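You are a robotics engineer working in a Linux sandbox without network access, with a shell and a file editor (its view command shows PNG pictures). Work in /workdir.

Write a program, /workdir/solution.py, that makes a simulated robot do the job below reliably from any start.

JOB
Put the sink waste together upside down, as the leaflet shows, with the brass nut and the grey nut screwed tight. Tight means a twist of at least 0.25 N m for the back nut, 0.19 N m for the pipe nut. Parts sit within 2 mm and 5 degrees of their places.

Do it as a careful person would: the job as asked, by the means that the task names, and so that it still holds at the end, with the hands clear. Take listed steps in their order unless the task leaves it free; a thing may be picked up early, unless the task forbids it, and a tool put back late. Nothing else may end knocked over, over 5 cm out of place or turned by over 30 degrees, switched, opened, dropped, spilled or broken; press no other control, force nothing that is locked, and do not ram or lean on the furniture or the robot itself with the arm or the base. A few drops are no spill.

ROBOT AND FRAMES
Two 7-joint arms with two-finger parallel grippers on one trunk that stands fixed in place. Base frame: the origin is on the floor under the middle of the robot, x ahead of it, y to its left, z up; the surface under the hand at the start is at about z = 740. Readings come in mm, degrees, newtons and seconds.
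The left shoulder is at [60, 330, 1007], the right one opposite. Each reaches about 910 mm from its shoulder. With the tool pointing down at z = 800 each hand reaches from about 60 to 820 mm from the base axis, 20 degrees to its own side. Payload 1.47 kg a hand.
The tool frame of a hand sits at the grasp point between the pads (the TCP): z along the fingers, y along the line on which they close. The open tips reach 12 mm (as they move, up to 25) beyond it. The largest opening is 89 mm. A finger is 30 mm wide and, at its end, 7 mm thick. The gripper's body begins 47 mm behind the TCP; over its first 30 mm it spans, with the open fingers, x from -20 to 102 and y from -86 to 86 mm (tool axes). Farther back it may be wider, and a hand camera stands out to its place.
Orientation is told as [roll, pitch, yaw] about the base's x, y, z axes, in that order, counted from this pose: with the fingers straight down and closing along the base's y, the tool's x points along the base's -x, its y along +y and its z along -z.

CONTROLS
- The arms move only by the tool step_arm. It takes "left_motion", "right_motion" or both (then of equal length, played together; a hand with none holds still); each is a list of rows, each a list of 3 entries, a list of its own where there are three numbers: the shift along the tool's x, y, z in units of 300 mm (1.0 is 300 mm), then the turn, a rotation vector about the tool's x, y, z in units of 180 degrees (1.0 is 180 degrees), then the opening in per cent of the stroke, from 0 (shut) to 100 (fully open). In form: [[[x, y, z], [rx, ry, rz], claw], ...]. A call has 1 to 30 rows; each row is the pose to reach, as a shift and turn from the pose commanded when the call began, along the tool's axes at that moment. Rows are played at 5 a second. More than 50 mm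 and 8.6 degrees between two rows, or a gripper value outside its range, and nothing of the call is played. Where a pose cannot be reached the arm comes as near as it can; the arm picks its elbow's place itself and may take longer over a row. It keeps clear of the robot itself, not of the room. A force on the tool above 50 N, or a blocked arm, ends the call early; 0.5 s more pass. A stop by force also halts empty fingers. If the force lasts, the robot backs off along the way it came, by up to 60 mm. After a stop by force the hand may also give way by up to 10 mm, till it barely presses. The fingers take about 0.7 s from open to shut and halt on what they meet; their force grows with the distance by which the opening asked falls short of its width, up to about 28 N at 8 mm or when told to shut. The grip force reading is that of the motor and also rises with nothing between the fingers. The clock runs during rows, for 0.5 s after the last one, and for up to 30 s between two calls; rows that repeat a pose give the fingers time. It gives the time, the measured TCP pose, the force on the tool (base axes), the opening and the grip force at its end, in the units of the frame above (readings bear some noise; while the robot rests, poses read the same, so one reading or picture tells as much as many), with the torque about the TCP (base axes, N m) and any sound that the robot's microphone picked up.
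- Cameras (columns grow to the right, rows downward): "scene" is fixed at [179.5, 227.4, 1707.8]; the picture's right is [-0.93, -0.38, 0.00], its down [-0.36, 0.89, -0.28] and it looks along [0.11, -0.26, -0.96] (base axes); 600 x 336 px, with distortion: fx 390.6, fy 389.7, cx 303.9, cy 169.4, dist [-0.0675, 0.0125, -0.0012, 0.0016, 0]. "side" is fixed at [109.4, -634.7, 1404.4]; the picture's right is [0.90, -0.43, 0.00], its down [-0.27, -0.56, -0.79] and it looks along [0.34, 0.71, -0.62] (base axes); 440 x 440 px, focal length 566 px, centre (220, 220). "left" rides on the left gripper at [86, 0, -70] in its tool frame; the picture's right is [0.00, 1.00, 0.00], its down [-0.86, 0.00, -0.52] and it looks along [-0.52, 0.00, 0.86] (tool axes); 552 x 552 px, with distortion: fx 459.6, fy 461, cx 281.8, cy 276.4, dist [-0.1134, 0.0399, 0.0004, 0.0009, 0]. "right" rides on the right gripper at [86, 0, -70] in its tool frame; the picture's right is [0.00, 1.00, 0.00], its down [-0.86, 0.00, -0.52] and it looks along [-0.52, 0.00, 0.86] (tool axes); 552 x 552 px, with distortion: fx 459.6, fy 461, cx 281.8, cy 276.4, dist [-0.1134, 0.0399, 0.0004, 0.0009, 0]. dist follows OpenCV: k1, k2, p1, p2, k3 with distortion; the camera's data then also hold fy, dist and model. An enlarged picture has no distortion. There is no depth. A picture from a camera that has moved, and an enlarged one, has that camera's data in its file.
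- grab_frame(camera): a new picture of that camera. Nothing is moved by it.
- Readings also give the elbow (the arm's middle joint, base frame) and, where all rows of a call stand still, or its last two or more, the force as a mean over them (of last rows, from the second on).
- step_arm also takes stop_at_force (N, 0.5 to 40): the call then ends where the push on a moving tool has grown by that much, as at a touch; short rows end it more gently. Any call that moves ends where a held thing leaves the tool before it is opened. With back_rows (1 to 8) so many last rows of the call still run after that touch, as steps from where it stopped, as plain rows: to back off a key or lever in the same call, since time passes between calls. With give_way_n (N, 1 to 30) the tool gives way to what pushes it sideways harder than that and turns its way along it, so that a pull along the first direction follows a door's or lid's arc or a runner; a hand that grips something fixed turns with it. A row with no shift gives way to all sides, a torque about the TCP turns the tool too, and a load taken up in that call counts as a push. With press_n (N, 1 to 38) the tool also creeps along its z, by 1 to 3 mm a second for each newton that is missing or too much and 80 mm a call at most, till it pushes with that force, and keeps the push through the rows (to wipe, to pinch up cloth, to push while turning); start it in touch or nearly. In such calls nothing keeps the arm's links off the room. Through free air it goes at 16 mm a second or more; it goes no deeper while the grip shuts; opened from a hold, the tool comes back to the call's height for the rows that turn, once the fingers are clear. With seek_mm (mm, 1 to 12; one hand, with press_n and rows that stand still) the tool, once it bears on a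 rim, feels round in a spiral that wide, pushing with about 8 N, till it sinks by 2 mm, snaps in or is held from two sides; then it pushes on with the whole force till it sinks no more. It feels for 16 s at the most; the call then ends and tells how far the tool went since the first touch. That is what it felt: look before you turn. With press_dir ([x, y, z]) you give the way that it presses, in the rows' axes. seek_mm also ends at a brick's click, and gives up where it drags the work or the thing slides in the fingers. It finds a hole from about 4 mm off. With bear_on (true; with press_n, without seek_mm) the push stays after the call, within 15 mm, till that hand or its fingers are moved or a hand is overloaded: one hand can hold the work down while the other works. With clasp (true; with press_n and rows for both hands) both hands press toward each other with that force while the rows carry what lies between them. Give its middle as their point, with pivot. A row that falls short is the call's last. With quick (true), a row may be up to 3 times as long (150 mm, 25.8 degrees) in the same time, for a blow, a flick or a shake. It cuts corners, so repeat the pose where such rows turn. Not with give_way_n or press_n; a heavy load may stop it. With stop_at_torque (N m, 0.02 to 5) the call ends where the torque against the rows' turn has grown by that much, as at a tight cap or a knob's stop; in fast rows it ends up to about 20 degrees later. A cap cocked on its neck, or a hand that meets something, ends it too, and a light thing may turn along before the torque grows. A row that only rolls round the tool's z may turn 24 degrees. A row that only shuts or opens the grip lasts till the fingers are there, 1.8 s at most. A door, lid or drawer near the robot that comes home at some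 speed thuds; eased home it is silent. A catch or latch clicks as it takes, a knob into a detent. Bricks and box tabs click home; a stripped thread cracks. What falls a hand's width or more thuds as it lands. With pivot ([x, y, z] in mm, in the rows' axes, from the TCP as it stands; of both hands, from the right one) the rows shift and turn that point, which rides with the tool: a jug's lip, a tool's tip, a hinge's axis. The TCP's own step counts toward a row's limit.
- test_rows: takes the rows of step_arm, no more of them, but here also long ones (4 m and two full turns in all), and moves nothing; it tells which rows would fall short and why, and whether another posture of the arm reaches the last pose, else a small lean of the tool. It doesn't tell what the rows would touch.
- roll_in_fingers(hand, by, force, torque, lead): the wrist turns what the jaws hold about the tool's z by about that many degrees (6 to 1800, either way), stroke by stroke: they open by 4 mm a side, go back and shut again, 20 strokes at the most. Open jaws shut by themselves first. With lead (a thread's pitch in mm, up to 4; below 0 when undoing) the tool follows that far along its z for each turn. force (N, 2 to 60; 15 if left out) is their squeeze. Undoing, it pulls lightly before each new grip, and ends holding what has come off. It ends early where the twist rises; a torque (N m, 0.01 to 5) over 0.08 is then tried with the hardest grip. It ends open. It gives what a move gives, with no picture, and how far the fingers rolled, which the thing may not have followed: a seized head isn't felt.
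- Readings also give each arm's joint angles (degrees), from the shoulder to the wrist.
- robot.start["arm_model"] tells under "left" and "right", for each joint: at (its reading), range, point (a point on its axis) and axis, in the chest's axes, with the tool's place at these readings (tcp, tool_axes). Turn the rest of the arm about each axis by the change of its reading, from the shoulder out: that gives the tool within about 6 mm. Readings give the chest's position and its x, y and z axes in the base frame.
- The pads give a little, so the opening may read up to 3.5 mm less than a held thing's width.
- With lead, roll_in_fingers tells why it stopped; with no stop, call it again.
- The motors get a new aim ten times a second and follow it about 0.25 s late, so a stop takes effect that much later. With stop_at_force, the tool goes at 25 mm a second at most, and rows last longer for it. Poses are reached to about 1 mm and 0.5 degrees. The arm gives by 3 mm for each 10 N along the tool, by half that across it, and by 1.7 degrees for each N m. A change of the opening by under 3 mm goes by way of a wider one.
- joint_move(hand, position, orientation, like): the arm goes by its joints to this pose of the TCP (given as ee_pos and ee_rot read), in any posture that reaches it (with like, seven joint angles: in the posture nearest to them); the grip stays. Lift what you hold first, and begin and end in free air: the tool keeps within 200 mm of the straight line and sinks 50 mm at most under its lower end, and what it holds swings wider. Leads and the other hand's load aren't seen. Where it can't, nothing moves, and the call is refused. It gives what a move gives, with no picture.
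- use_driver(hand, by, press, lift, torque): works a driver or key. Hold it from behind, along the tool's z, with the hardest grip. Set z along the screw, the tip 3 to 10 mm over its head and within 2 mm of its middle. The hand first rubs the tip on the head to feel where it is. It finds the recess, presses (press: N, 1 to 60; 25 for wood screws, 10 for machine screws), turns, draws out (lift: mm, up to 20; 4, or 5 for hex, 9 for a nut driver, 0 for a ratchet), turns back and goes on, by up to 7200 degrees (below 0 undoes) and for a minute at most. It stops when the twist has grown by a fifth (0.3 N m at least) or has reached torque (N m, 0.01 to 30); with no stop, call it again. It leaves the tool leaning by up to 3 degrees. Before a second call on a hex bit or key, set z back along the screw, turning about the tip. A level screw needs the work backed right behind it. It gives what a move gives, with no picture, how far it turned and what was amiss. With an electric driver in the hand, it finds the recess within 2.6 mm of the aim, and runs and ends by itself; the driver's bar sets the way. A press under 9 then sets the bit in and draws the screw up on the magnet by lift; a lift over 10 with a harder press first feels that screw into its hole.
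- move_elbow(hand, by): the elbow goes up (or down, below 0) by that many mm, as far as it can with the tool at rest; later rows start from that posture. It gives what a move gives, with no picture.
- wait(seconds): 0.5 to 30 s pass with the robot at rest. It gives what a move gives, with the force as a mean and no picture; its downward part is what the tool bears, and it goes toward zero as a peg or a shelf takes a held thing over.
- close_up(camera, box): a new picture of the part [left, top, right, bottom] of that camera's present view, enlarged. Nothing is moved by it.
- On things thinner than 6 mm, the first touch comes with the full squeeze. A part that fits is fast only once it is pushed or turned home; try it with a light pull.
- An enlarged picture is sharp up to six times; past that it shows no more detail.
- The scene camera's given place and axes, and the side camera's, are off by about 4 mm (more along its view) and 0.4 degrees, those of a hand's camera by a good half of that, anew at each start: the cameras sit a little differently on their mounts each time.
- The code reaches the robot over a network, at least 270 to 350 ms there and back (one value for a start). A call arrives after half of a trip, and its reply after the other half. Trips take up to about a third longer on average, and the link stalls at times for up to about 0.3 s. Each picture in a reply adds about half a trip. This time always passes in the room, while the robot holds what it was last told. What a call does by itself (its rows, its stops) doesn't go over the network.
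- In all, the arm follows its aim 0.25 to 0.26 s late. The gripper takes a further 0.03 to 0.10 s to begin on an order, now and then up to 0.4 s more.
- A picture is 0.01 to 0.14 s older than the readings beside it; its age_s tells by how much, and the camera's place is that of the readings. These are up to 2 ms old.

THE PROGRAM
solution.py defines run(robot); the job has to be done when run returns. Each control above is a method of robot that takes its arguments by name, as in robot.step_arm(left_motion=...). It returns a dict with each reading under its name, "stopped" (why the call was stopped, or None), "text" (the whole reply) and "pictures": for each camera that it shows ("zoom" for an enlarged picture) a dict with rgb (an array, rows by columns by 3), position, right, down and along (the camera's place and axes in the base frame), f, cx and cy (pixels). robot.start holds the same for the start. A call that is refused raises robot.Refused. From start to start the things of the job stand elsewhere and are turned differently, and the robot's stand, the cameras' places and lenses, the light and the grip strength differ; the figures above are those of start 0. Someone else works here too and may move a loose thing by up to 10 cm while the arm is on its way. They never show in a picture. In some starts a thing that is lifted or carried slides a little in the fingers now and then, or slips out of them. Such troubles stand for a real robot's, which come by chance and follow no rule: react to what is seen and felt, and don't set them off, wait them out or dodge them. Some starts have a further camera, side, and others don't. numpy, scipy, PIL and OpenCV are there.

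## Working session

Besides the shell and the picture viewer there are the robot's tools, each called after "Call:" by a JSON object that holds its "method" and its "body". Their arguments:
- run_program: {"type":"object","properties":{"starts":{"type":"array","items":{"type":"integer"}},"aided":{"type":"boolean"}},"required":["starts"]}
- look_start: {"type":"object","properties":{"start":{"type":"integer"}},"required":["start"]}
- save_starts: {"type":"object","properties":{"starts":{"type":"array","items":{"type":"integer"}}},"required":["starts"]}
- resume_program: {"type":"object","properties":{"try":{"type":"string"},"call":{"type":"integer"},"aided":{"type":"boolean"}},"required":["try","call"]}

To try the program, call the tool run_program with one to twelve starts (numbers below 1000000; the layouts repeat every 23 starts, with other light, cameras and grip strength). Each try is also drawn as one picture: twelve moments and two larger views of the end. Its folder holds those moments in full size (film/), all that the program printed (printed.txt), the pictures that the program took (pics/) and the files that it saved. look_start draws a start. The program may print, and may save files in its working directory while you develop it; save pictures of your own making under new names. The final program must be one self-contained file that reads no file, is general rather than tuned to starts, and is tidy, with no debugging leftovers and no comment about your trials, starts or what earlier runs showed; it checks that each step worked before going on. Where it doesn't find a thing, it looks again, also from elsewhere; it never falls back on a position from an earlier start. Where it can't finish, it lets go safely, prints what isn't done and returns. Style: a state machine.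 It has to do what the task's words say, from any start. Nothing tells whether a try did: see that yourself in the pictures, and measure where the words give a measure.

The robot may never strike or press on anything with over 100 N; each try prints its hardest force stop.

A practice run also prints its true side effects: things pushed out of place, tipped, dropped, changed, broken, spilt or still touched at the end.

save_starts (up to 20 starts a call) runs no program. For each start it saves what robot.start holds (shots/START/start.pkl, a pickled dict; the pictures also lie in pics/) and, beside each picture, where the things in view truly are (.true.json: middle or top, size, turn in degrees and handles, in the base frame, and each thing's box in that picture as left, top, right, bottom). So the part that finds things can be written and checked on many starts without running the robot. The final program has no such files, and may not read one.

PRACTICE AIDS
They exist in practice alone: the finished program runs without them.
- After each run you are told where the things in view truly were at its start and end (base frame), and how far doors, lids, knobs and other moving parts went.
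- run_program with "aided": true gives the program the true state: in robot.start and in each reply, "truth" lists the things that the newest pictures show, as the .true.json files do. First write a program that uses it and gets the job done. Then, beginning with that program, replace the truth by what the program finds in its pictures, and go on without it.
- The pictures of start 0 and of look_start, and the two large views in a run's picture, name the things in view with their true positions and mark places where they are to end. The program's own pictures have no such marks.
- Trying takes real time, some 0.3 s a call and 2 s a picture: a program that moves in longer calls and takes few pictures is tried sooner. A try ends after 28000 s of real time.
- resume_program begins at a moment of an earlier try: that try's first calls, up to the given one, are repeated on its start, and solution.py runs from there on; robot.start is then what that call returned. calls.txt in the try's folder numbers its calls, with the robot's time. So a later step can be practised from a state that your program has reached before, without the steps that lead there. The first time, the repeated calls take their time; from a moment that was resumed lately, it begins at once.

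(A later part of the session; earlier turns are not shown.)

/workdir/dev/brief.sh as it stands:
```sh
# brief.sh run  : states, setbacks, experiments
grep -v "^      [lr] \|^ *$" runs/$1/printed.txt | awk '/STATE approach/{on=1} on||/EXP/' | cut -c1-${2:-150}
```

```bash
cd /workdir; for s in 127 137; do grep -A52 "EXP FLIP" runs/035_start$s/printed.txt | cut -c1-200; echo; done
```

```text
EXP FLIP back nut
      r step_5 t309.9 [390.2, -3.0, 913.9] [0.1, -0.2, -149.9] F [-0.29, 0.04, 0.19] T [0.03, 0.0, 0.0] g 88.9 0.0 q [48, 2, -3, 123, 0, 54, 14]   
      r joint0 t313.2 [416.5, 92.7, 919.2] [0.0, 65.0, 143.0] F [0.5, -0.1, 0.3] T [0.01, 0.03, -0.02] g 88.9 0.1 q [72, 34, 0, 94, -58, 88, 132]   
      r step_5 t315.2 [415.4, 91.4, 868.8] [0.1, 65.1, 143.2] F [0.6, 0.6, -1.0] T [0.02, 0.0, -0.04] g 78.1 0.1 q [72, 38, 0, 94, -59, 85, 136]   
      r step_3 t318.3 [416.3, 91.9, 817.5] [0.1, 65.0, 143.2] F [0.3, 0.6, 1.2] T [0.0, -0.02, 0.02] g 78.1 0.1 q [72, 44, 0, 93, -59, 82, 140]   _force=10.00
STATE grasp back nut t318.3 cpu91
      r step_4 t319.9 [417.5, 91.8, 804.1] [0.1, 65.0, 143.1] F [0.2, -0.1, 0.2] T [0.0, 0.01, -0.02] g 78.1 0.1 q [72, 46, 0, 92, -59, 81, 141]   
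      r step_9 t322.6 [416.7, 93.8, 771.9] [0.1, 65.0, 143.2] F [-1.3, 0.6, 0.7] T [-0.02, -0.03, 0.0] g 78.1 0.1 q [72, 50, -1, 90, -59, 80, 143]   _force=6.00
      r step_3 t324.7 [416.6, 93.6, 773.4] [-0.3, 65.0, 142.9] F [-0.33, 0.59, 1.83] T [-0.06, 0.06, -0.05] g 61.1 28.3 q [72, 50, -1, 90, -60, 80, 143]   
STATE set_down back nut t324.7 cpu91
      r step_25 t331.0 [455.6, 83.5, 820.5] [0.4, -50.9, 127.5] F [-0.4, -0.3, -1.1] T [0.0, 0.0, 0.03] g 61.1 28.0 q [0, 43, 35, 100, 32, 55, 60]   
      r step_2 t332.4 [454.5, 84.4, 808.7] [0.5, -50.9, 127.4] F [-0.5, -0.2, -1.0] T [0.0, -0.03, 0.02] g 61.1 26.9 q [1, 44, 35, 100, 32, 54, 59]   _force=10.00
      r step_3 t333.8 [454.9, 82.5, 801.5] [-0.3, -51.0, 128.0] F [0.2, 0.2, -1.1] T [-0.02, -0.03, 0.02] g 61.1 27.7 q [0, 45, 35, 100, 32, 53, 58]   
      r step_7 t336.0 [455.3, 83.8, 788.9] [-0.2, -51.0, 128.5] F [-0.5, 0.3, -1.5] T [-0.02, -0.02, 0.02] g 61.1 28.1 q [1, 47, 34, 99, 32, 53, 57]   _force=5.00
      r step_3 t337.6 [455.6, 84.0, 789.4] [0.4, -51.1, 128.0] F [0.14, 0.09, -0.09] T [-0.01, -0.02, 0.03] g 77.6 0.2 q [1, 47, 34, 99, 32, 53, 58]   
STATE find_part back nut t337.6 cpu92
      r step_8 t340.4 [454.7, 84.3, 938.2] [0.3, -51.1, 128.0] F [-0.21, -0.12, 0.09] T [0.01, 0.04, 0.01] g 77.6 0.0 q [-2, 32, 39, 97, 34, 66, 68]   
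      r joint0 t342.7 [414.6, 112.4, 965.9] [0.0, 31.1, 149.9] F [-0.3, 0.3, -0.4] T [0.01, -0.01, -0.02] g 77.6 0.0 q [62, 19, 0, 96, -33, 69, 106]   
      r step_4 t344.5 [414.1, 112.8, 965.6] [0.1, 31.1, 150.0] F [-0.17, -0.21, -0.02] T [0.0, 0.03, 0.01] g 88.7 0.0 q [62, 19, 0, 96, -33, 69, 106]   
    SEE v58 back nut 0.49 [453.   83.5 768.6] tilt 0.9 err [-0.  -0.5 13.6] tilt 180
    SEE v59 back nut 0.62 [452.8  83.5 757. ] tilt 178.6 err [-0.2 -0.5  2. ] tilt 180
STATE approach back nut t344.5 cpu99
      r step_9 t360.1 [443.9, 88.9, 871.2] [2.7, 64.4, 153.7] F [1.1, 0.5, -0.4] T [0.02, 0.0, 0.03] g 77.7 0.0 q [73, 34, -5, 101, -64, 74, 132]   
      r step_4 t363.5 [444.8, 88.5, 810.6] [2.7, 64.4, 153.7] F [-0.4, 0.1, -0.4] T [0.01, 0.0, 0.04] g 77.7 0.0 q [73, 42, -5, 99, -65, 72, 137]   _force=10.00
    SEE v60 back nut 0.68 [452.6  84.1 755.8] tilt 178.4 err [-0.4  0.1  0.8] tilt 180
STATE grasp back nut t363.5 cpu104
      r step_4 t366.5 [444.1, 89.9, 795.8] [3.7, 65.7, 154.6] F [-0.1, 0.1, -0.4] T [0.02, -0.01, 0.01] g 77.7 0.1 q [73, 45, -6, 98, -65, 72, 139]   
      r step_7 t368.8 [443.6, 89.6, 772.0] [3.8, 65.7, 154.6] F [-0.2, 0.3, 0.2] T [0.0, 0.02, 0.0] g 77.7 0.1 q [73, 48, -6, 96, -65, 71, 140]   _force=6.00
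      r step_3 t370.5 [443.6, 89.6, 772.3] [3.8, 65.7, 154.7] F [-0.14, -0.2, -0.02] T [-0.04, 0.01, 0.03] g 66.8 27.8 q [73, 48, -6, 96, -65, 71, 140]   
STATE align back nut t370.5 cpu104
STATE set_down back nut t370.5 cpu104
      r step_25 t376.8 [454.0, 84.0, 820.6] [0.1, -50.6, 128.5] F [-1.4, 0.0, -1.1] T [0.01, -0.04, 0.0] g 66.8 27.5 q [5, 41, 29, 99, 37, 57, 57]   
      r step_2 t378.2 [453.7, 83.9, 809.8] [-0.3, -51.2, 128.9] F [0.5, 0.0, -1.3] T [0.01, 0.01, 0.0] g 66.8 28.8 q [5, 42, 29, 99, 37, 57, 55]   _force=10.00
      r step_3 t379.7 [453.1, 85.5, 801.3] [0.4, -50.9, 128.3] F [0.3, 0.5, -1.5] T [-0.02, -0.03, -0.03] g 66.8 27.8 q [6, 44, 29, 99, 37, 56, 56]   
      r step_7 t381.9 [454.7, 82.9, 788.2] [-0.3, -50.7, 129.2] F [0.1, -0.6, -1.3] T [-0.05, -0.01, -0.02] g 66.8 28.0 q [6, 45, 28, 98, 36, 55, 54]   _force=5.00
      r step_3 t383.5 [454.7, 82.9, 788.2] [-0.3, -50.7, 129.2] F [0.16, 0.16, -0.14] T [0.01, -0.01, -0.02] g 78.2 0.0 q [6, 45, 28, 98, 36, 55, 54]   
STATE find_part back nut t383.5 cpu105
      r step_8 t386.2 [453.1, 83.2, 939.2] [-0.3, -50.7, 129.2] F [0.03, 0.27, 0.32] T [0.0, 0.0, 0.0] g 78.2 0.1 q [3, 29, 31, 97, 38, 68, 65]   
      r joint0 t388.7 [415.5, 110.5, 965.7] [0.1, 31.0, 150.1] F [-0.9, -1.3, 0.0] T [-0.02, -0.01, 0.04] g 78.2 0.1 q [61, 19, 0, 96, -33, 69, 106]   
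      r step_4 t390.5 [415.1, 111.0, 965.4] [0.2, 31.1, 150.2] F [-0.01, 0.18, -0.22] T [0.02, 0.01, -0.01] g 88.8 0.0 q [62, 19, 0, 96, -33, 69, 106]   
    SEE v62 back nut 0.67 [457.7  76.5 758.4] tilt 1.0 err [-0.3 -0.5  3.4] tilt 0
    SEE v63 back nut 0.58 [457.8  75.9 745.7] tilt 167.3 err [-0.2 -1.1 -9.3] tilt 0
STATE approach back nut t390.5 cpu111
      r step_8 t403.3 [457.9, 77.2, 864.4] [-0.2, 0.0, 150.2] F [-0.2, 0.6, -1.4] T [-0.03, -0.01, 0.01] g 77.9 0.1 q [41, 24, 4, 101, -2, 53, 77]   
      r step_4 t406.9 [457.0, 76.2, 803.8] [-0.2, 0.0, 150.2] F [0.5, 0.6, 0.1] T [-0.03, -0.01, -0.03] g 77.9 0.1 q [41, 30, 4, 104, -2, 45, 77]   _force=10.00
    SEE v64 back nut 0.55 [457.8  77.3 755.7] tilt 1.0 err [-0.2  0.3  0.7] tilt 0
    SEE v66 back nut 0.58 [457.8  77.3 755.7] tilt 1.0 err [-0.2  0.3  0.7] tilt 0
    SEE v67 back nut 0.32 [458.6  76.8 756.7] tilt 179.8 err [ 0.6 -0.2  1.7] tilt 0
STATE grasp back nut t406.9 cpu124
      r step_4 t420.7 [458.4, 78.0, 788.6] [0.3, 0.0, 149.7] F [0.9, -0.9, -0.2] T [0.01, 0.02, 0.02] g 77.9 0.1 q [42, 32, 3, 103, -3, 44, 78]   
      r step_5 t422.5 [457.3, 77.5, 774.6] [-0.2, 0.0, 150.2] F [0.4, 0.2, 0.0] T [0.02, -0.02, -0.01] g 77.9 0.1 q [42, 33, 4, 104, -3, 42, 77]   _force=6.00
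      r step_3 t424.6 [457.3, 77.5, 774.6] [-0.2, 0.0, 150.2] F [-0.22, 0.15, 0.11] T [-0.01, -0.01, 0.01] g 60.9 27.2 q [42, 33, 4, 104, -3, 42, 77]   
STATE align back nut t424.6 cpu124

EXP FLIP collar seal
      r step_4 t438.2 [426.8, 51.0, 918.6] [0.2, 0.2, -60.2] F [-0.16, -0.18, 0.27] T [-0.01, 0.02, 0.02] g 88.8 0.0 q [50, 13, -5, 108, 1, 58, -74]   
      r joint0 t443.2 [533.8, 116.5, 921.2] [0.4, 64.8, 173.7] F [-1.1, -0.3, 0.4] T [-0.02, 0.0, 0.0] g 88.8 0.1 q [57, 27, 0, 105, -87, 54, 125]   
      r step_5 t445.4 [534.0, 116.3, 870.5] [0.4, 64.9, 173.3] F [-0.7, 0.2, -0.4] T [-0.02, -0.02, 0.02] g 56.5 0.1 q [57, 33, 0, 104, -89, 54, 131]   
      r step_3 t448.9 [533.8, 116.8, 813.8] [0.4, 64.9, 173.3] F [0.1, 0.5, -0.1] T [0.02, -0.02, -0.01] g 56.5 0.0 q [58, 40, -1, 102, -93, 54, 137]   _force=10.00
STATE grasp collar seal t448.9 cpu86
      r step_4 t450.6 [534.1, 117.4, 800.5] [-0.8, 65.0, 172.7] F [0.5, 0.4, 0.4] T [-0.02, -0.03, -0.02] g 56.5 0.0 q [58, 42, -1, 101, -94, 54, 140]   
      r step_9 t453.3 [534.4, 116.2, 769.0] [0.4, 64.9, 173.3] F [0.4, 0.8, -0.3] T [0.02, -0.02, 0.02] g 56.5 0.1 q [58, 46, -1, 99, -95, 54, 142]   _force=6.00
      r step_3 t455.5 [533.9, 116.3, 769.2] [0.6, 65.2, 173.4] F [0.27, -0.15, 0.17] T [0.01, -0.01, 0.01] g 39.4 23.0 q [58, 46, -1, 99, -95, 54, 142]   
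STATE set_down collar seal t455.5 cpu86
      r step_25 t462.0 [451.6, -90.5, 810.4] [-0.6, -43.0, 144.0] F [0.2, 0.3, -1.0] T [0.04, 0.02, 0.01] g 39.4 22.9 q [-8, 33, 27, 108, 20, 69, 42]   
      r step_2 t463.6 [452.3, -90.9, 798.5] [-0.5, -42.9, 144.0] F [0.5, 0.1, -0.8] T [-0.02, 0.01, 0.0] g 39.4 23.1 q [-8, 34, 27, 108, 20, 68, 42]   _force=10.00
      r step_3 t465.1 [450.9, -91.1, 787.3] [0.2, -42.8, 143.6] F [0.0, -0.8, 0.2] T [0.02, -0.02, 0.01] g 39.4 23.2 q [-7, 36, 27, 108, 19, 66, 42]   
      r step_6 t467.2 [451.1, -90.8, 776.4] [-0.5, -42.9, 144.0] F [-0.4, 0.4, -0.6] T [-0.02, 0.03, 0.01] g 39.4 22.3 q [-7, 37, 26, 108, 20, 65, 41]   _force=5.00
      r step_3 t468.8 [451.2, -90.9, 776.5] [-0.5, -42.9, 144.0] F [0.11, -0.03, -0.07] T [0.01, 0.01, 0.01] g 56.0 0.0 q [-7, 37, 26, 108, 20, 65, 41]   
STATE find_part collar seal t468.8 cpu87
      r step_7 t471.3 [449.3, -92.5, 926.1] [-0.5, -42.9, 144.0] F [0.03, -0.12, 0.66] T [0.0, 0.02, 0.02] g 56.0 0.1 q [-10, 21, 29, 104, 24, 83, 46]   
      r joint0 t473.6 [406.0, -62.0, 965.1] [0.1, 31.0, 150.0] F [0.2, -0.4, 1.0] T [0.03, 0.0, -0.01] g 56.0 0.1 q [49, -9, 1, 132, -36, 57, 101]   
      r step_4 t475.9 [406.2, -61.8, 965.3] [0.1, 31.0, 150.0] F [-0.29, -0.11, -0.03] T [0.02, 0.01, 0.01] g 88.8 0.0 q [49, -9, 1, 131, -36, 57, 101]   
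    SEE v52 collar seal 0.68 [449.7 -89.7 748.5] tilt 7.7 err [ 0.7 -0.7 -6.5] tilt 180
    SEE v53 collar seal 0.74 [449.  -89.3 756.5] tilt 180.0 err [ 0.  -0.3  1.5] tilt 180
STATE approach collar seal t475.9 cpu91
      r joint0 t488.4 [299.9, -519.8, 1080.5] [0.0, 0.0, 179.9] F [-0.7, 0.2, 0.1] T [-0.01, 0.01, 0.0] g 88.8 0.2 q [-37, -33, 0, 128, 0, 84, -37]   
      l joint0 t491.5 [456.9, -79.3, 920.5] [0.3, 64.9, 51.9] F [0.5, -0.4, -0.8] T [0.0, 0.02, 0.0] g 88.9 0.1 q [22, 33, 2, 94, 60, 84, -129]   
      l step_5 t493.8 [456.8, -78.9, 871.5] [0.3, 64.9, 51.9] F [0.9, 0.7, 0.3] T [0.02, 0.02, -0.01] g 56.7 0.0 q [22, 38, 3, 94, 61, 81, -133]   
      l step_4 t497.3 [457.6, -79.3, 809.1] [0.2, 64.9, 51.9] F [-0.3, 0.2, 0.7] T [-0.03, -0.01, -0.02] g 56.7 0.0 q [21, 46, 3, 93, 61, 77, -138]   _force=10.00
    SEE v54 collar seal 0.69 [449.8 -89.6 754.9] tilt 178.9 err [ 0.8 -0.6 -0.1] tilt 180
STATE approach collar seal t497.3 cpu95
      l step_7 t503.8 [458.4, -79.1, 936.9] [-0.2, 64.9, 51.7] F [-0.11, 0.08, 0.36] T [-0.02, -0.01, 0.0] g 56.7 0.1 q [21, 32, 3, 94, 60, 84, -128]   
      l joint0 t509.8 [442.2, -99.7, 935.7] [0.0, 64.0, -128.9] F [-0.3, 0.4, 0.3] T [0.0, 0.04, -0.02] g 56.7 0.0 q [69, 45, 0, 71, -52, 101, 128]   
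      l step_5 t511.7 [442.0, -100.3, 870.8] [-0.2, 64.0, -129.1] F [0.1, 0.0, 0.4] T [0.0, -0.01, 0.01] g 56.7 0.0 q [68, 51, 0, 72, -51, 97, 132]   
      l step_4 t515.3 [442.7, -100.2, 807.9] [-0.2, 63.9, -129.1] F [-0.7, 0.6, 0.9] T [-0.01, 0.01, 0.0] g 56.7 0.1 q [68, 57, 0, 70, -51, 94, 136]   _force=10.00
    SEE v55 collar seal 0.74 [449.6 -89.8 754.8] tilt 179.0 err [ 0.6 -0.8 -0.2] tilt 180
STATE approach collar seal t515.3 cpu98
      l step_7 t521.2 [442.9, -99.6, 934.8] [-0.2, 63.9, -129.1] F [0.12, 0.18, 0.29] T [0.03, 0.02, 0.04] g 56.7 0.0 q [70, 46, -1, 71, -51, 101, 127]   
      l joint0 t527.3 [457.8, -80.2, 936.2] [0.1, 64.0, 47.7] F [-0.1, -0.6, -0.1] T [-0.01, 0.0, 0.0] g 56.7 0.1 q [22, 35, 2, 89, 57, 88, -127]   
      l step_5 t529.1 [458.2, -80.8, 870.0] [0.2, 64.0, 47.8] F [-0.7, 0.9, 0.5] T [0.0, -0.01, 0.02] g 56.7 0.1 q [22, 41, 3, 90, 57, 83, -133]   
      l step_4 t532.8 [458.3, -80.6, 807.9] [0.2, 64.0, 47.8] F [-1.1, -1.0, 0.7] T [0.04, 0.0, 0.03] g 56.7 0.0 q [22, 48, 4, 88, 57, 80, -137]   _force=10.00
    SEE v56 collar seal 0.70 [449.8 -89.9 754.9] tilt 179.0 err [ 0.8 -0.9 -0.1] tilt 180
STATE approach collar seal t532.8 cpu102
      l step_6 t539.1 [458.0, -78.3, 921.8] [0.2, 64.0, 47.9] F [-0.16, 0.06, 0.26] T [0.0, 0.01, -0.02] g 56.7 0.0 q [21, 36, 3, 90, 57, 86, -129]   
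      l joint0 t542.0 [299.2, 520.5, 1079.7] [0.0, 0.2, -180.0] F [-0.8, 0.0, 0.2] T [0.02, -0.02, 0.01] g 56.7 0.0 q [-37, -33, -1, 128, 0, 84, -38]   
      r joint0 t546.7 [440.9, -79.8, 921.9] [1.9, 65.0, 135.7] F [0.3, -0.3, 0.2] T [-0.01, -0.02, 0.0] g 88.8 0.0 q [59, 14, 0, 122, -61, 82, 138]   
      r step_5 t549.1 [441.2, -80.7, 871.0] [1.9, 65.0, 135.7] F [0.1, -0.5, -0.9] T [0.0, -0.01, -0.01] g 56.8 0.0 q [59, 21, 0, 122, -62, 79, 143]   
      r step_4 t552.7 [439.9, -79.1, 808.0] [1.9, 65.0, 135.7] F [0.1, 0.7, -0.6] T [0.02, 0.02, -0.01] g 56.8 0.1 q [59, 30, 0, 120, -64, 75, 150]   _force=10.00
    SEE v57 collar seal 0.72 [448.9 -89.2 755.8] tilt 179.1 err [-0.1 -0.2  0.8] tilt 180
STATE grasp collar seal t552.7 cpu105
      r step_4 t555.2 [439.5, -79.7, 794.6] [0.0, 65.7, 133.9] F [-0.3, -0.1, 0.2] T [-0.02, -0.03, 0.0] g 56.8 0.1 q [59, 32, 0, 120, -65, 75, 152]   
      r step_6 t557.2 [440.7, -79.2, 776.8] [0.0, 65.7, 133.9] F [-0.5, 0.1, -0.1] T [0.02, -0.02, 0.03] g 56.8 0.1 q [59, 35, 0, 119, -65, 74, 154]   _force=6.00
      r step_3 t559.4 [440.2, -79.7, 776.4] [-0.4, 66.1, 133.6] F [-0.23, 0.32, -0.09] T [0.0, 0.02, 0.0] g 40.2 23.2 q [59, 35, 0, 119, -66, 74, 154]   
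STATE align collar seal t559.4 cpu105
STATE set_down collar seal t559.4 cpu105
      r step_25 t565.7 [448.3, -93.1, 810.1] [0.0, -42.5, 132.3] F [-0.4, 0.3, 0.3] T [0.0, 0.04, -0.01] g 40.2 22.4 q [0, 26, 17, 115, 33, 64, 42]   
```

```bash
cd /workdir; sh dev/brief.sh 035_start120 | head -70; grep -n "SEE" runs/035_start123/printed.txt | sed -n 25,60p | cut -c1-150
```

```text
EXP drops ['trap nut', 'back nut', 'rubber washer'] flips ['cone seal', 'collar seal', 'pipe nut']
STATE approach rubber washer t151.9 cpu64
    SEE v37 rubber washer 0.83 [429.7 176.  758.1] tilt 0.2 err [-0.3  1.   0.1] tilt 0
STATE grasp rubber washer t165.1 cpu67
STATE align rubber washer t171.2 cpu67
EXP DROP rubber washer row 13 of 15 height 64
Setback: dropped on purpose
STATE recover rubber washer t178.7 cpu67
STATE find_stack rubber washer t180.8 cpu67
    SEE v39 sink waste 0.21 [378.1  -8.7 770.4] tilt 0.0 err [ 7.1 -7.7 -0.6] tilt 0
    SEE v39 sink waste 0.21 [378.2  -8.8 770.8] tilt 0.0 err [ 7.2 -7.8 -0.2] tilt 0
    SEE v39 sink waste 0.16 [386.8 -10.  771.6] tilt 0.0 err [15.8 -9.   0.6] tilt 0
    SEE v39 sink waste 0.16 [387.   -9.6 770.8] tilt 0.0 err [16.  -8.6 -0.2] tilt 0
    SEE v39 sink waste 0.22 [381.9  -2.2 768.7] tilt 0.0 err [10.9 -1.2 -2.3] tilt 0
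    SEE v39 sink waste 0.22 [382.2  -2.1 770.8] tilt 0.0 err [11.2 -1.1 -0.2] tilt 0
    SEE v39 sink waste 0.29 [374.5  -2.1 772.4] tilt 0.0 err [ 3.5 -1.1  1.4] tilt 0
    SEE v39 sink waste 0.28 [374.5  -2.  770.8] tilt 0.0 err [ 3.5 -1.  -0.2] tilt 0
    SEE v39 sink waste 0.23 [373.7  -9.1 768.8] tilt 0.0 err [ 2.7 -8.1 -2.2] tilt 0
    SEE v39 sink waste 0.22 [373.9  -9.2 770.8] tilt 0.0 err [ 2.9 -8.2 -0.2] tilt 0
    SEE v39 sink waste 0.17 [377.4 -15.9 769.7] tilt 0.0 err [  6.4 -14.9  -1.3] tilt 0
    SEE v39 sink waste 0.18 [377.4 -15.9 770.8] tilt 0.0 err [  6.4 -14.9  -0.2] tilt 0
    SEE v39 sink waste 0.17 [382.6 -15.6 770.8] tilt 0.0 err [ 11.6 -14.6  -0.2] tilt 0
    SEE v39 sink waste 0.17 [382.7 -15.5 770.8] tilt 0.0 err [ 11.7 -14.5  -0.2] tilt 0
    SEE v40 sink waste 0.62 [370.5  -1.  771.7] tilt 0.0 err [-0.5 -0.   0.7] tilt 0
STATE check rubber washer t186.6 cpu70
    SEE v41 rubber washer 0.31 [370.4   0.6 773.7] tilt 5.1 err [  3.4 -16.4  -6.3] tilt 55
STATE find_part rubber washer t195.2 cpu70
    SEE v45 rubber washer 0.43 [358.3   1.5 752. ] tilt 31.7 err [ -8.7 -15.5 -28. ] tilt 55
    SEE v47 rubber washer 0.53 [362.3   5.9 740.2] tilt 23.7 err [ -4.7 -11.1 -39.8] tilt 55
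    SEE v49 rubber washer 0.49 [379.3   4.7 741.3] tilt 23.8 err [ 12.3 -12.3 -38.7] tilt 55
Setback: the rubber washer is not to be seen
STATE recover rubber washer t231.5 cpu86
STATE find_stack rubber washer t231.5 cpu86
    SEE v53 sink waste 0.60 [370.5  -1.  771.6] tilt 0.0 err [-0.5  0.   0.6] tilt 0
    SEE v53 sink waste 0.60 [370.5  -0.9 770.8] tilt 0.0 err [-0.5  0.1 -0.2] tilt 0
    SEE v53 sink waste 0.30 [374.5  -1.  772.3] tilt 0.0 err [ 3.5 -0.   1.3] tilt 0
    SEE v53 sink waste 0.29 [374.6  -0.9 770.8] tilt 0.0 err [ 3.6  0.1 -0.2] tilt 0
    SEE v53 sink waste 0.24 [374.9   5.5 769.7] tilt 0.0 err [ 3.9  6.5 -1.3] tilt 0
    SEE v53 sink waste 0.24 [375.    5.4 770.8] tilt 0.0 err [ 4.   6.4 -0.2] tilt 0
    SEE v53 sink waste 0.26 [366.6   4.8 769.1] tilt 0.0 err [-4.4  5.8 -1.9] tilt 0
    SEE v53 sink waste 0.26 [366.4   4.5 770.8] tilt 0.0 err [-4.6  5.5 -0.2] tilt 0
    SEE v53 sink waste 0.25 [365.1  -0.8 768.6] tilt 0.0 err [-5.9  0.2 -2.4] tilt 0
    SEE v53 sink waste 0.24 [364.4  -0.6 770.8] tilt 0.0 err [-6.6  0.4 -0.2] tilt 0
    SEE v53 sink waste 0.28 [368.7  -4.8 767.3] tilt 0.0 err [-2.3 -3.8 -3.7] tilt 0
    SEE v53 sink waste 0.27 [369.1  -4.9 770.8] tilt 0.0 err [-1.9 -3.9 -0.2] tilt 0
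    SEE v53 sink waste 0.26 [372.2  -4.9 769. ] tilt 0.0 err [ 1.2 -3.9 -2. ] tilt 0
    SEE v53 sink waste 0.24 [372.4  -5.3 770.8] tilt 0.0 err [ 1.4 -4.3 -0.2] tilt 0
STATE check rubber washer t235.9 cpu88
    SEE v54 rubber washer 0.19 [370.5  -8.2 761. ] tilt 0.5 err [  3.5 -25.2 -19. ] tilt 55
STATE survey rubber washer t243.3 cpu89
    SEE v56 fibre washer 0.83 [335.  175.5 757.6] tilt 1.2 err [-0.   0.5 -0.4] tilt 0
    SEE v57 back nut 0.78 [380.   85.5 756. ] tilt 1.9 err [-0.   0.5  1. ] tilt 0
    SEE v58 collar seal 0.81 [296.2   6.  754.8] tilt 0.8 err [ 0.2  0.  -0.2] tilt 0
    SEE v60 tail pipe 0.24 [488.4 221.7 801.1] tilt 6.6 err [259.4 330.7  14.1] tilt 0
    SEE v62 rubber washer 0.50 [364.1   4.9 739.4] tilt 28.9 err [ -2.9 -12.1 -40.6] tilt 55
    SEE v63 trap nut 0.26 [484.4 -95.8 765.4] tilt 14.2 err [68.4 89.2  7.4] tilt 0
    SEE v64 pipe nut 0.83 [483.9 -96.  762.3] tilt 17.8 err [-0.1  1.   2.3] tilt 18
    SEE v65 tail pipe 0.30 [ 567.  -157.9  795.5] tilt 6.6 err [338.  -48.9   8.5] tilt 0
    SEE v66 tail pipe 0.31 [544.3 -29.  795.9] tilt 24.4 err [315.3  80.    8.9] tilt 0
    SEE v67 tail pipe 0.26 [263.8 -43.2 766.4] tilt 92.3 err [ 34.8  65.8 -20.6] tilt 0
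    SEE v69 cone seal 0.90 [ 269.5 -197.3  753.6] tilt 15.4 err [0.5 0.7 1.6] tilt 16
    SEE v70 tail pipe 0.78 [ 228.7 -108.7  787.2] tilt 0.2 err [-0.3  0.3  0.2] tilt 0
    SEE v72 trap nut 0.79 [ 415.3 -184.5  759.5] tilt 0.6 err [-0.7  0.5  1.5] tilt 0
STATE find_part rubber washer t328.4 cpu145
    SEE v79 rubber washer 0.64 [378.1   5.2 737.4] tilt 20.1 err [ 11.1 -11.8 -42.6] tilt 55
    SEE v82 rubber washer 0.24 [489.5 -97.4 749.9] tilt 18.6 err [ 122.5 -114.4  -30.1] tilt 55
Setback: the rubber washer is not to be seen
STATE recover rubber washer t364.2 cpu158
STATE find_stack rubber washer t364.2 cpu158
    SEE v84 sink waste 0.62 [370.7  -1.1 771.1] tilt 0.0 err [-0.3 -0.1  0.1] tilt 0
63:    SEE v33 tail pipe 0.76 [ 391.7 -255.9  787. ] tilt 0.2 err [-0.3  0.1 -0. ] tilt 0
68:    SEE v35 rubber washer 0.77 [579.7 124.9 758.6] tilt 0.0 err [-0.3 -0.1  0.6] tilt 0
83:    SEE v37 sink waste 0.17 [529.3 -59.9 769.9] tilt 0.0 err [12.3 -6.9 -1.1] tilt 0
84:    SEE v37 sink waste 0.16 [529.1 -60.  771.1] tilt 0.0 err [12.1 -7.   0.1] tilt 0
85:    SEE v37 sink waste 0.15 [536.  -59.9 770.2] tilt 0.0 err [19.  -6.9 -0.8] tilt 0
86:    SEE v37 sink waste 0.14 [536.1 -59.8 771.1] tilt 0.0 err [19.1 -6.8  0.1] tilt 0
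87:    SEE v37 sink waste 0.17 [533.4 -53.1 771.1] tilt 0.0 err [16.4 -0.1  0.1] tilt 0
88:    SEE v37 sink waste 0.17 [533.3 -53.2 771.1] tilt 0.0 err [16.3 -0.2  0.1] tilt 0
89:    SEE v37 sink waste 0.25 [525.  -53.1 766.3] tilt 0.0 err [ 8.  -0.1 -4.7] tilt 0
90:    SEE v37 sink waste 0.22 [526.6 -52.9 771.1] tilt 0.0 err [9.6 0.1 0.1] tilt 0
91:    SEE v37 sink waste 0.19 [521.4 -59.8 768.5] tilt 0.0 err [ 4.4 -6.8 -2.5] tilt 0
92:    SEE v37 sink waste 0.20 [521.6 -59.9 771.1] tilt 0.0 err [ 4.6 -6.9  0.1] tilt 0
93:    SEE v37 sink waste 0.17 [525.4 -65.1 770.4] tilt 0.0 err [  8.4 -12.1  -0.6] tilt 0
94:    SEE v37 sink waste 0.16 [525.6 -66.  771.1] tilt 0.0 err [  8.6 -13.    0.1] tilt 0
95:    SEE v37 sink waste 0.13 [532.2 -64.4 771.2] tilt 0.0 err [ 15.2 -11.4   0.2] tilt 0
96:    SEE v37 sink waste 0.13 [531.8 -65.2 771.1] tilt 0.0 err [ 14.8 -12.2   0.1] tilt 0
97:    SEE v38 sink waste 0.58 [516.8 -52.6 771.6] tilt 0.0 err [-0.2  0.4  0.6] tilt 0
98:    SEE v38 sink waste 0.58 [516.7 -52.6 771.1] tilt 0.0 err [-0.3  0.4  0.1] tilt 0
99:    SEE v38 sink waste 0.25 [522.7 -52.5 769.9] tilt 0.0 err [ 5.7  0.5 -1.1] tilt 0
100:    SEE v38 sink waste 0.25 [522.8 -52.6 771.1] tilt 0.0 err [5.8 0.4 0.1] tilt 0
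101:    SEE v38 sink waste 0.25 [520.8 -48.5 768.7] tilt 0.0 err [ 3.8  4.5 -2.3] tilt 0
102:    SEE v38 sink waste 0.25 [520.9 -48.7 771.1] tilt 0.0 err [3.9 4.3 0.1] tilt 0
103:    SEE v38 sink waste 0.26 [511.7 -46.8 767.4] tilt 0.0 err [-5.3  6.2 -3.6] tilt 0
104:    SEE v38 sink waste 0.24 [514.4 -48.6 771.1] tilt 0.0 err [-2.6  4.4  0.1] tilt 0
105:    SEE v38 sink waste 0.24 [509.  -53.2 773.4] tilt 0.0 err [-8.  -0.2  2.4] tilt 0
106:    SEE v38 sink waste 0.23 [508.8 -52.9 771.1] tilt 0.0 err [-8.2  0.1  0.1] tilt 0
107:    SEE v38 sink waste 0.21 [513.8 -60.2 768.7] tilt 0.0 err [-3.2 -7.2 -2.3] tilt 0
108:    SEE v38 sink waste 0.21 [514.2 -60.2 771.1] tilt 0.0 err [-2.8 -7.2  0.1] tilt 0
109:    SEE v38 sink waste 0.23 [519.3 -60.5 769.8] tilt 0.0 err [ 2.3 -7.5 -1.2] tilt 0
110:    SEE v38 sink waste 0.23 [519.3 -60.6 771.1] tilt 0.0 err [ 2.3 -7.6  0.1] tilt 0
114:    SEE v39 rubber washer 0.30 [518.2 -52.1 756.8] tilt 13.0 err [  1.2 -15.1 -23.2] tilt 57
120:    SEE v44 rubber washer 0.33 [ 616.3 -174.2  740.4] tilt 35.0 err [  99.3 -137.2  -39.6] tilt 57
122:    SEE v46 rubber washer 0.36 [524.4 -47.6 741.5] tilt 19.4 err [  7.4 -10.6 -38.5] tilt 57
123:    SEE v47 rubber washer 0.26 [398.8  17.2 753.6] tilt 13.6 err [-118.2   54.2  -26.4] tilt 57
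125:    SEE v49 rubber washer 0.66 [514.3 -44.2 745.4] tilt 23.6 err [ -2.7  -7.2 -34.6] tilt 57
131:    SEE v52 sink waste 0.53 [516.9 -52.6 770.7] tilt 0.0 err [-0.1  0.4 -0.3] tilt 0
```

```bash
cd /workdir && ls && wc -l src/*.py && cat src/a_geom.py src/b_model.py
```

```text
__pycache__
dev
pics
runs
shots
solution.py
src
src_v1
src_v2
src_v3
src_v4
src_v5
src_v6
start0
view
  117 src/a_geom.py
  207 src/b_model.py
  321 src/c_vision.py
  202 src/d_arm.py
  346 src/e_room.py
  573 src/f_job.py
 1766 total
"""Puts the sink waste together upside down, in the order of the leaflet.

Lengths are in mm, angles in degrees, forces in N and torques in N m.
"""
import copy
import math
from collections import namedtuple
from functools import lru_cache, partial
from itertools import product

import cv2
import numpy as np
from scipy.ndimage import maximum_filter1d
from scipy.spatial.transform import Rotation

# ---------------------------------------------------------------- geometry

UP = np.array([0.0, 0.0, 1.0])
FINGERS_DOWN = np.diag([-1.0, 1.0, -1.0])


def unit(v):
    return v / np.maximum(np.linalg.norm(v, axis=-1, keepdims=True), 1e-9)


def turn(vector):
    """Matrix of a rotation vector in degrees."""
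    return cv2.Rodrigues(np.radians(vector, dtype=float))[0]


def cross(a, b):
    return np.array([a[1] * b[2] - a[2] * b[1], a[2] * b[0] - a[0] * b[2], a[0] * b[1] - a[1] * b[0]])


def rotvec(matrix):
    return Rotation.from_matrix(matrix).as_rotvec(degrees=True)


def angle_between(a, b):
    return math.degrees(math.atan2(math.hypot(*cross(a, b)), a @ b))


def swing(a, b):
    """The shortest rotation that takes direction a to direction b."""
    normal = cross(a, b) + 1e-9 * cross(a, [0.6, 0.8, 0])
    return turn(normal * angle_between(a, b) / max(math.hypot(*normal), 1e-15))


def heading(degrees):
    return np.array([np.cos(np.radians(degrees)), np.sin(np.radians(degrees)), 0.0])


def azimuth(v):
    return np.degrees(np.arctan2(v[1], v[0]))


def wrap(degrees):
    return (degrees + 180) % 360 - 180


def flat(v):
    return np.array([v[0], v[1], 0.0])


def spread(items, count):
    """So many of the items, from all along the array."""
    return items[np.arange(count) * len(items) // count]


def tool_axes(yaw, pitch=0.0):
    """Fingers down, turned by yaw; a pitch above 0 brings the camera on top."""
    return turn(UP * yaw) @ turn([0, pitch, 0]) @ FINGERS_DOWN


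class Pose(namedtuple('Pose', 'p R')):
    """A place and axes. For a round part, p is the middle of its foot and z its axis."""

    @staticmethod
    def along(foot, axis=UP):
        return Pose(np.array(foot, float), swing(UP, axis))

    @property
    def z(self):
        return self.R[:, 2]

    def __matmul__(self, other):
        return Pose(self.p + self.R @ other.p, self.R @ other.R)

    def inverse(self):
        return Pose(-self.R.T @ self.p, self.R.T)

    def to_world(self, points):
        return points @ self.R.T + self.p

    def to_local(self, points):
        return (points - self.p) @ self.R

    def shifted(self, by):
        return Pose(self.p + by, self.R)

    def at_height(self, z):
        return Pose(np.r_[self.p[:2], z], self.R)

    def turned(self, vector, about):
        R = turn(vector)
        return Pose(about + R @ (self.p - about), R @ self.R)

    def towards(self, other, shift, angle):
        """The straight way to the other pose, in steps no longer than these."""
        way, spin = other.p - self.p, rotvec(other.R @ self.R.T)
        count = int(max(np.linalg.norm(way) / shift, np.linalg.norm(spin) / angle)) + 1
        return [Pose(self.p + way * k, turn(spin * k) @ self.R) for k in np.arange(1, count + 1) / count]


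IDENTITY = Pose(np.zeros(3), np.eye(3))


# ---------------------------------------------------------------- the parts

class Part:
    """A round part, given by its section: (radius, height) corners, anticlockwise.

    colour is the middle and the spread of (log red/green, log blue/green, log brightness).
    width is what the pads take, and grips are heights of the fingertips above the foot, the best first.
    seat is the height of its foot above that of the waste in the finished stack, and drop how far
    above its place it is let go, at least and at most. faint are the corners that show as no edge.
    """

    def __init__(self, name, section, colour, width, grips, seat, drop=(0, 2), faint=()):
        self.name, self.width, self.grips, self.seat, self.drop = name, width, grips, seat, drop
        self.opening = width + 16
        self.gaps = width, self.opening
        self.section = np.array(section, float)
        self.colour = np.array(colour, float)
        self.radius, self.height = self.section.max(0)
        self.shoulders = np.array([c for c in self.section if (self.section >= c).all(1).sum() == 1])
        self.rims = np.delete(self.section, list(faint), 0)
        self.faces = [(a, b) for a, b in zip(self.section, np.roll(self.section, -1, 0))
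                      if np.linalg.norm(b - a) > 1.75]
        mask = np.zeros((int(self.height * 10) + 21, int(self.radius * 10) + 21), np.uint8)
        cv2.fillPoly(mask, [np.round(self.section * 10 + [0, 10]).astype(np.int32)], 1)
        self.solid = cv2.erode(mask, np.ones((5, 5), np.uint8)) > 0
        self.skin, self.normals = self.surface()
        self.sketches = {}

    def middle(self, pose):
        return pose.p + pose.z * self.height / 2

    def top(self, pose):
        return pose.p + pose.z * self.height

    def centred(self, middle, axis):
        return Pose.along(middle - axis * self.height / 2, axis)

    def lowest(self, pose):
        """The height of the part's lowest point."""
        r, z = self.section.T
        return pose.p[2] + (z * pose.z[2] - r * np.hypot(*pose.z[:2])).min()

    def highest(self, pose):
        r, z = self.section.T
        return pose.p[2] + (z * pose.z[2] + r * np.hypot(*pose.z[:2])).max()

    def points(self, pose):
        return pose.to_world(self.skin)

    def distance(self, pose, points):
        """How near the points come to the part, taken as solid."""
        x, y, z = pose.to_local(points).T
        r, top = self.shoulders.T[:, :, None]
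        return np.maximum(np.maximum(np.hypot(x, y) - r, z - top), -z).min()

    def grip(self, height, yaw, pitch):
        """The tool's pose, in the part's frame, when it holds the part."""
        axes, depth = tool_axes(yaw, pitch), 10 * abs(np.sin(np.radians(pitch)))
        touch = UP * (height + depth * np.cos(np.radians(pitch)))
        return Pose(touch - axes[:, 2] * (tip_reach(self.width) - depth), axes)

    def hides(self, points, eye):
        """Which points the part hides from the eye (all in the part's own frame)."""
        bound = np.hypot(self.radius, self.height / 2)
        ray, to_middle = unit(eye - points), UP * self.height / 2 - points
        ahead = (to_middle * ray).sum(1)
        near = ((to_middle ** 2).sum(1) - ahead ** 2 < bound ** 2) & (ahead > -bound)
        start = points[near] + ray[near] * np.maximum(ahead[near] - bound, 0)[:, None]
        reach = np.r_[np.arange(0.4, 4, 0.4), np.arange(4, 2 * bound, 1.2)].astype(np.float32)
        x, y, z = np.float32(start.T[:, :, None]) + np.float32(ray[near].T[:, :, None]) * reach
        i = np.clip(z * 10 + 10.5, 0, self.solid.shape[0] - 1).astype(int)
        j = np.minimum(np.sqrt(x * x + y * y) * 10 + 0.5, self.solid.shape[1] - 1).astype(int)
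        near[near] = self.solid[i, j].any(1)
        return near

    def edges(self, eye):
        """Points and tangents of the rims and outlines that an eye in the xz plane sees."""
        points, tangents = [], []
        for r, z in self.rims:
            t = np.linspace(0, 2 * np.pi, int(np.pi * r), endpoint=False) + z
            points.append(np.c_[r * np.cos(t), r * np.sin(t), z + 0 * t])
            tangents.append(np.c_[-np.sin(t), np.cos(t), 0 * t])
        for a, b in self.faces:
            dr, dz = unit(b - a)
            cosine = (dz * a[0] + dr * (eye[2] - a[1])) / (dz * eye[0] + 1e-6)
            if dz > 0.8 and abs(cosine) < 0.9:
                r, z = np.linspace(a, b, int(b[1] - a[1]) + 3)[1:-1].T
                for t in np.arccos(cosine) * np.array([-1, 1]):
                    points.append(np.c_[r * np.cos(t), r * np.sin(t), z])
                    tangents.append(np.tile([dr * np.cos(t), dr * np.sin(t), dz], (len(r), 1)))
        points, tangents = np.vstack(points), np.vstack(tangents)
        seen = ~self.hides(points, eye)
        return points[seen], tangents[seen]

    def surface(self):
        """Points spread over the part's faces, with their normals."""
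        points, normals = [], []
        for a, b in self.faces:
            dr, dz = unit(b - a)
            count = int(np.linalg.norm(b - a) / 4) + 1
            for r, z in a + (b - a) * (np.arange(count)[:, None] + 0.5) / count:
                t = np.linspace(0, 2 * np.pi, int(np.pi * r / 2), endpoint=False) + z
                points.append(np.c_[r * np.cos(t), r * np.sin(t), z + 0 * t])
                normals.append(np.c_[dz * np.cos(t), dz * np.sin(t), 0 * t - dr])
        return np.vstack(points), np.vstack(normals)

    def sketch(self, pose, eye):
        """Edge points, their tangents and points on the faces, as the eye sees the part."""
        towards = eye - self.middle(pose)
        slant = 2 * round(angle_between(pose.z, towards) / 2)
        distance = 1.2 ** round(math.log(math.hypot(*towards), 1.2))
        if (slant, distance) not in self.sketches:
            eye = turn([0, slant, 0]) @ UP * distance + UP * self.height / 2
            faces = self.skin[(unit(eye - self.skin) * self.normals).sum(1) > 0.3]
            self.sketches[slant, distance] = *self.edges(eye), spread(faces[~self.hides(faces, eye)], 120)
        side = cross(pose.z, towards + 1e-3 * pose.R[:, 0])
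        axes = np.array([cross(side, pose.z), side, pose.z * math.hypot(*side)]) / math.hypot(*side)
        points, tangents, faces = self.sketches[slant, distance]
        return pose.p + points @ axes, tangents @ axes, pose.p + faces @ axes


def washer(thickness):
    return [(26.4, 0), (33.5, 0), (34, .5), (34, thickness - .5), (33.5, thickness), (26.4, thickness),
            (25.6, thickness - .8), (25.6, .8)]


CHROME = (-0.02, 0.09, 4.8), (0.15, 0.13, 0.8)
BLACK = (-0.04, 0.12, 4.05), (0.1, 0.1, 0.5)
RED = (0.69, -0.13, 5.1), (0.15, 0.15, 0.5)
BRASS = (0.22, -0.8, 4.7), (0.15, 0.3, 0.8)
BLUE = (-0.6, 0.6, 5.0), (0.2, 0.15, 0.7)
WHITE = (-0.04, 0.07, 5.15), (0.12, 0.12, 0.6)
GREY = (-0.08, 0.15, 4.75), (0.13, 0.12, 0.55)
GREEN = (-0.75, -0.29, 4.6), (0.25, 0.16, 0.7)

WASTE = Part('sink waste', [
    (20, 0), (36.5, 0), (37, .5), (37, 2.5), (36.5, 3), (24.5, 3), (24.5, 12), (25, 12), (25, 25.2), (24.2, 26),
    (20.3, 26), (20.3, 34), (21, 34), (21, 45.2), (20.15, 46), (17.15, 46), (16.25, 45.1), (16.25, 26), (20, 26)],
    CHROME, width=50, grips=(12,), seat=0, faint=(0, 1, 6, 7, 11, 12, 18))
RUBBER = Part('rubber washer', washer(5), BLACK, width=68, grips=(-2, 0, 1.3), seat=3, drop=(3, 10))
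FIBRE = Part('fibre washer', washer(4), RED, width=68, grips=(-2, 0, 1.3), seat=8, drop=(3, 10))
BACK_NUT = Part('back nut', [
    (26.4, 0), (33.5, 0), (34, .5), (34, 2), (33.5, 2.5), (30.5, 2.5), (30.5, 14.5), (30.2, 15), (26.4, 15),
    (25.4, 14), (25.4, 1)], BRASS, width=62, grips=(5.5, 9.5), seat=12, faint=(5, 6))
SEAL = Part('collar seal', [
    (12.9, 0), (15.3, 0), (15.9, .6), (15.9, 7), (19.8, 7), (20.3, 7.5), (20.3, 14.5), (19.8, 15), (13.7, 15),
    (12.9, 14.2)], BLUE, width=40.6, grips=(8.5, 10), seat=39, drop=(0, 4))
PIPE = Part('tail pipe', [
    (10.2, 0), (11.9, 0), (12.5, .6), (12.5, 7), (20, 7), (20.3, 7.4), (20.3, 9.6), (20, 10), (16, 10), (16, 94.5),
    (15.5, 95), (13.7, 95), (13, 94.2), (13, 10), (9.5, 10), (9.5, .7)],
    WHITE, width=32, grips=(62, 48, 75, 35), seat=47.5, faint=(13, 14))
PIPE_NUT = Part('pipe nut', [
    (22.3, 0), (26.2, 0), (26.5, .5), (26.5, 25.5), (26.2, 26), (17.2, 26), (16.4, 25.2), (16.4, 23), (21.5, 23),
    (21.5, .8)], GREY, width=53, grips=(12, 17), seat=35.2, drop=(3, 32), faint=(1, 3))
TRAP_NUT = Part('trap nut', [
    (17.2, 0), (26.2, 0), (26.5, .5), (26.5, 19.5), (26.2, 20), (22.4, 20), (21.55, 19.2), (21.55, 3), (17.2, 3),
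    (16.4, 2.2), (16.4, .8)], WHITE, width=53, grips=(10, 13), seat=61.2, drop=(3, 25), faint=(1, 3))
CONE = Part('cone seal', [(17, 0), (20.3, 0), (20.9, .6), (20.9, 8), (19.05, 14), (16.25, 14), (16.25, .8)],
            GREEN, width=41.8, grips=(2.5, 4), seat=64.6, drop=(3, 25), faint=(1, 3))
PARTS = [WASTE, RUBBER, FIBRE, BACK_NUT, SEAL, PIPE, PIPE_NUT, TRAP_NUT, CONE]
WASHERS = RUBBER, FIBRE

# start is the height at which a nut meets its thread, twist what counts as tight. The hand takes it
# at the height grip, with a pitch that keeps the palm off the pipe, and presses it down while it
# tightens, so that the loose waste does not turn along.
Thread = namedtuple('Thread', 'start lead twist grip pitch press')
THREADS = {BACK_NUT: Thread(21, 2.4, 0.25, 5.5, 0, 37), PIPE_NUT: Thread(44, 2.3, 0.19, 12, 43, 35)}

# ---------------------------------------------------------------- the hand

FULL_GAP = 89.0
CAMERA = Pose(np.array([86.0, 0, -70]), np.array([[0, -0.855, -0.518], [1, 0, 0], [0, -0.518, 0.855]]))


def tip_reach(gap):
    """How far the fingertips reach beyond the TCP."""
    return np.sqrt(55 ** 2 - (gap / 2 - 8) ** 2) - 30


def finger_boxes(gap):
    """Lower and upper corners, in the tool's frame, of boxes round the two fingers."""
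    tip, boxes = tip_reach(gap), []
    for front, back, inner, outer in ((0, 5, 0, 9), (5, 40, 0, 14), (40, 52, 0, 26), (52, 85, 0, 42)):
        for y in (gap / 2 + np.array([inner, outer]), -gap / 2 - np.array([outer, inner])):
            boxes.append([(-15.5, y[0], tip - back), (15.5, y[1], tip - front)])
    return np.array(boxes)


def box_skin(low, high, spacing):
    """Points on the faces of a box."""
    grid = np.stack(np.meshgrid(*(np.linspace(a, b, int((b - a) / spacing) + 2) for a, b in zip(low, high))), -1)
    return grid[((grid == low) | (grid == high)).any(-1)]


HAND_BODY = np.vstack([
    box_skin((-22, -50, -60), (22, 50, -48), 12), box_skin((-26, -50, -90), (26, 50, -60), 18),
    box_skin((-52, -16, -120), (-25, 16, -84), 18), box_skin((25, -10, -135), (80, 10, -92), 20),
    box_skin((79, -14, -98), (107, 14, -68), 15),
    [heading(a) * (40 if z < 160 else 52) - UP * z for a in range(0, 360, 30) for z in range(100, 301, 25)]])


@lru_cache(maxsize=None)
def hand_skin(*gaps):
    """Points on the wrist and the hand, with the fingers at each of the gaps, in the tool's frame."""
    return np.vstack([HAND_BODY] + [box_skin(low, high, 11) for gap in gaps for low, high in finger_boxes(gap)])
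```

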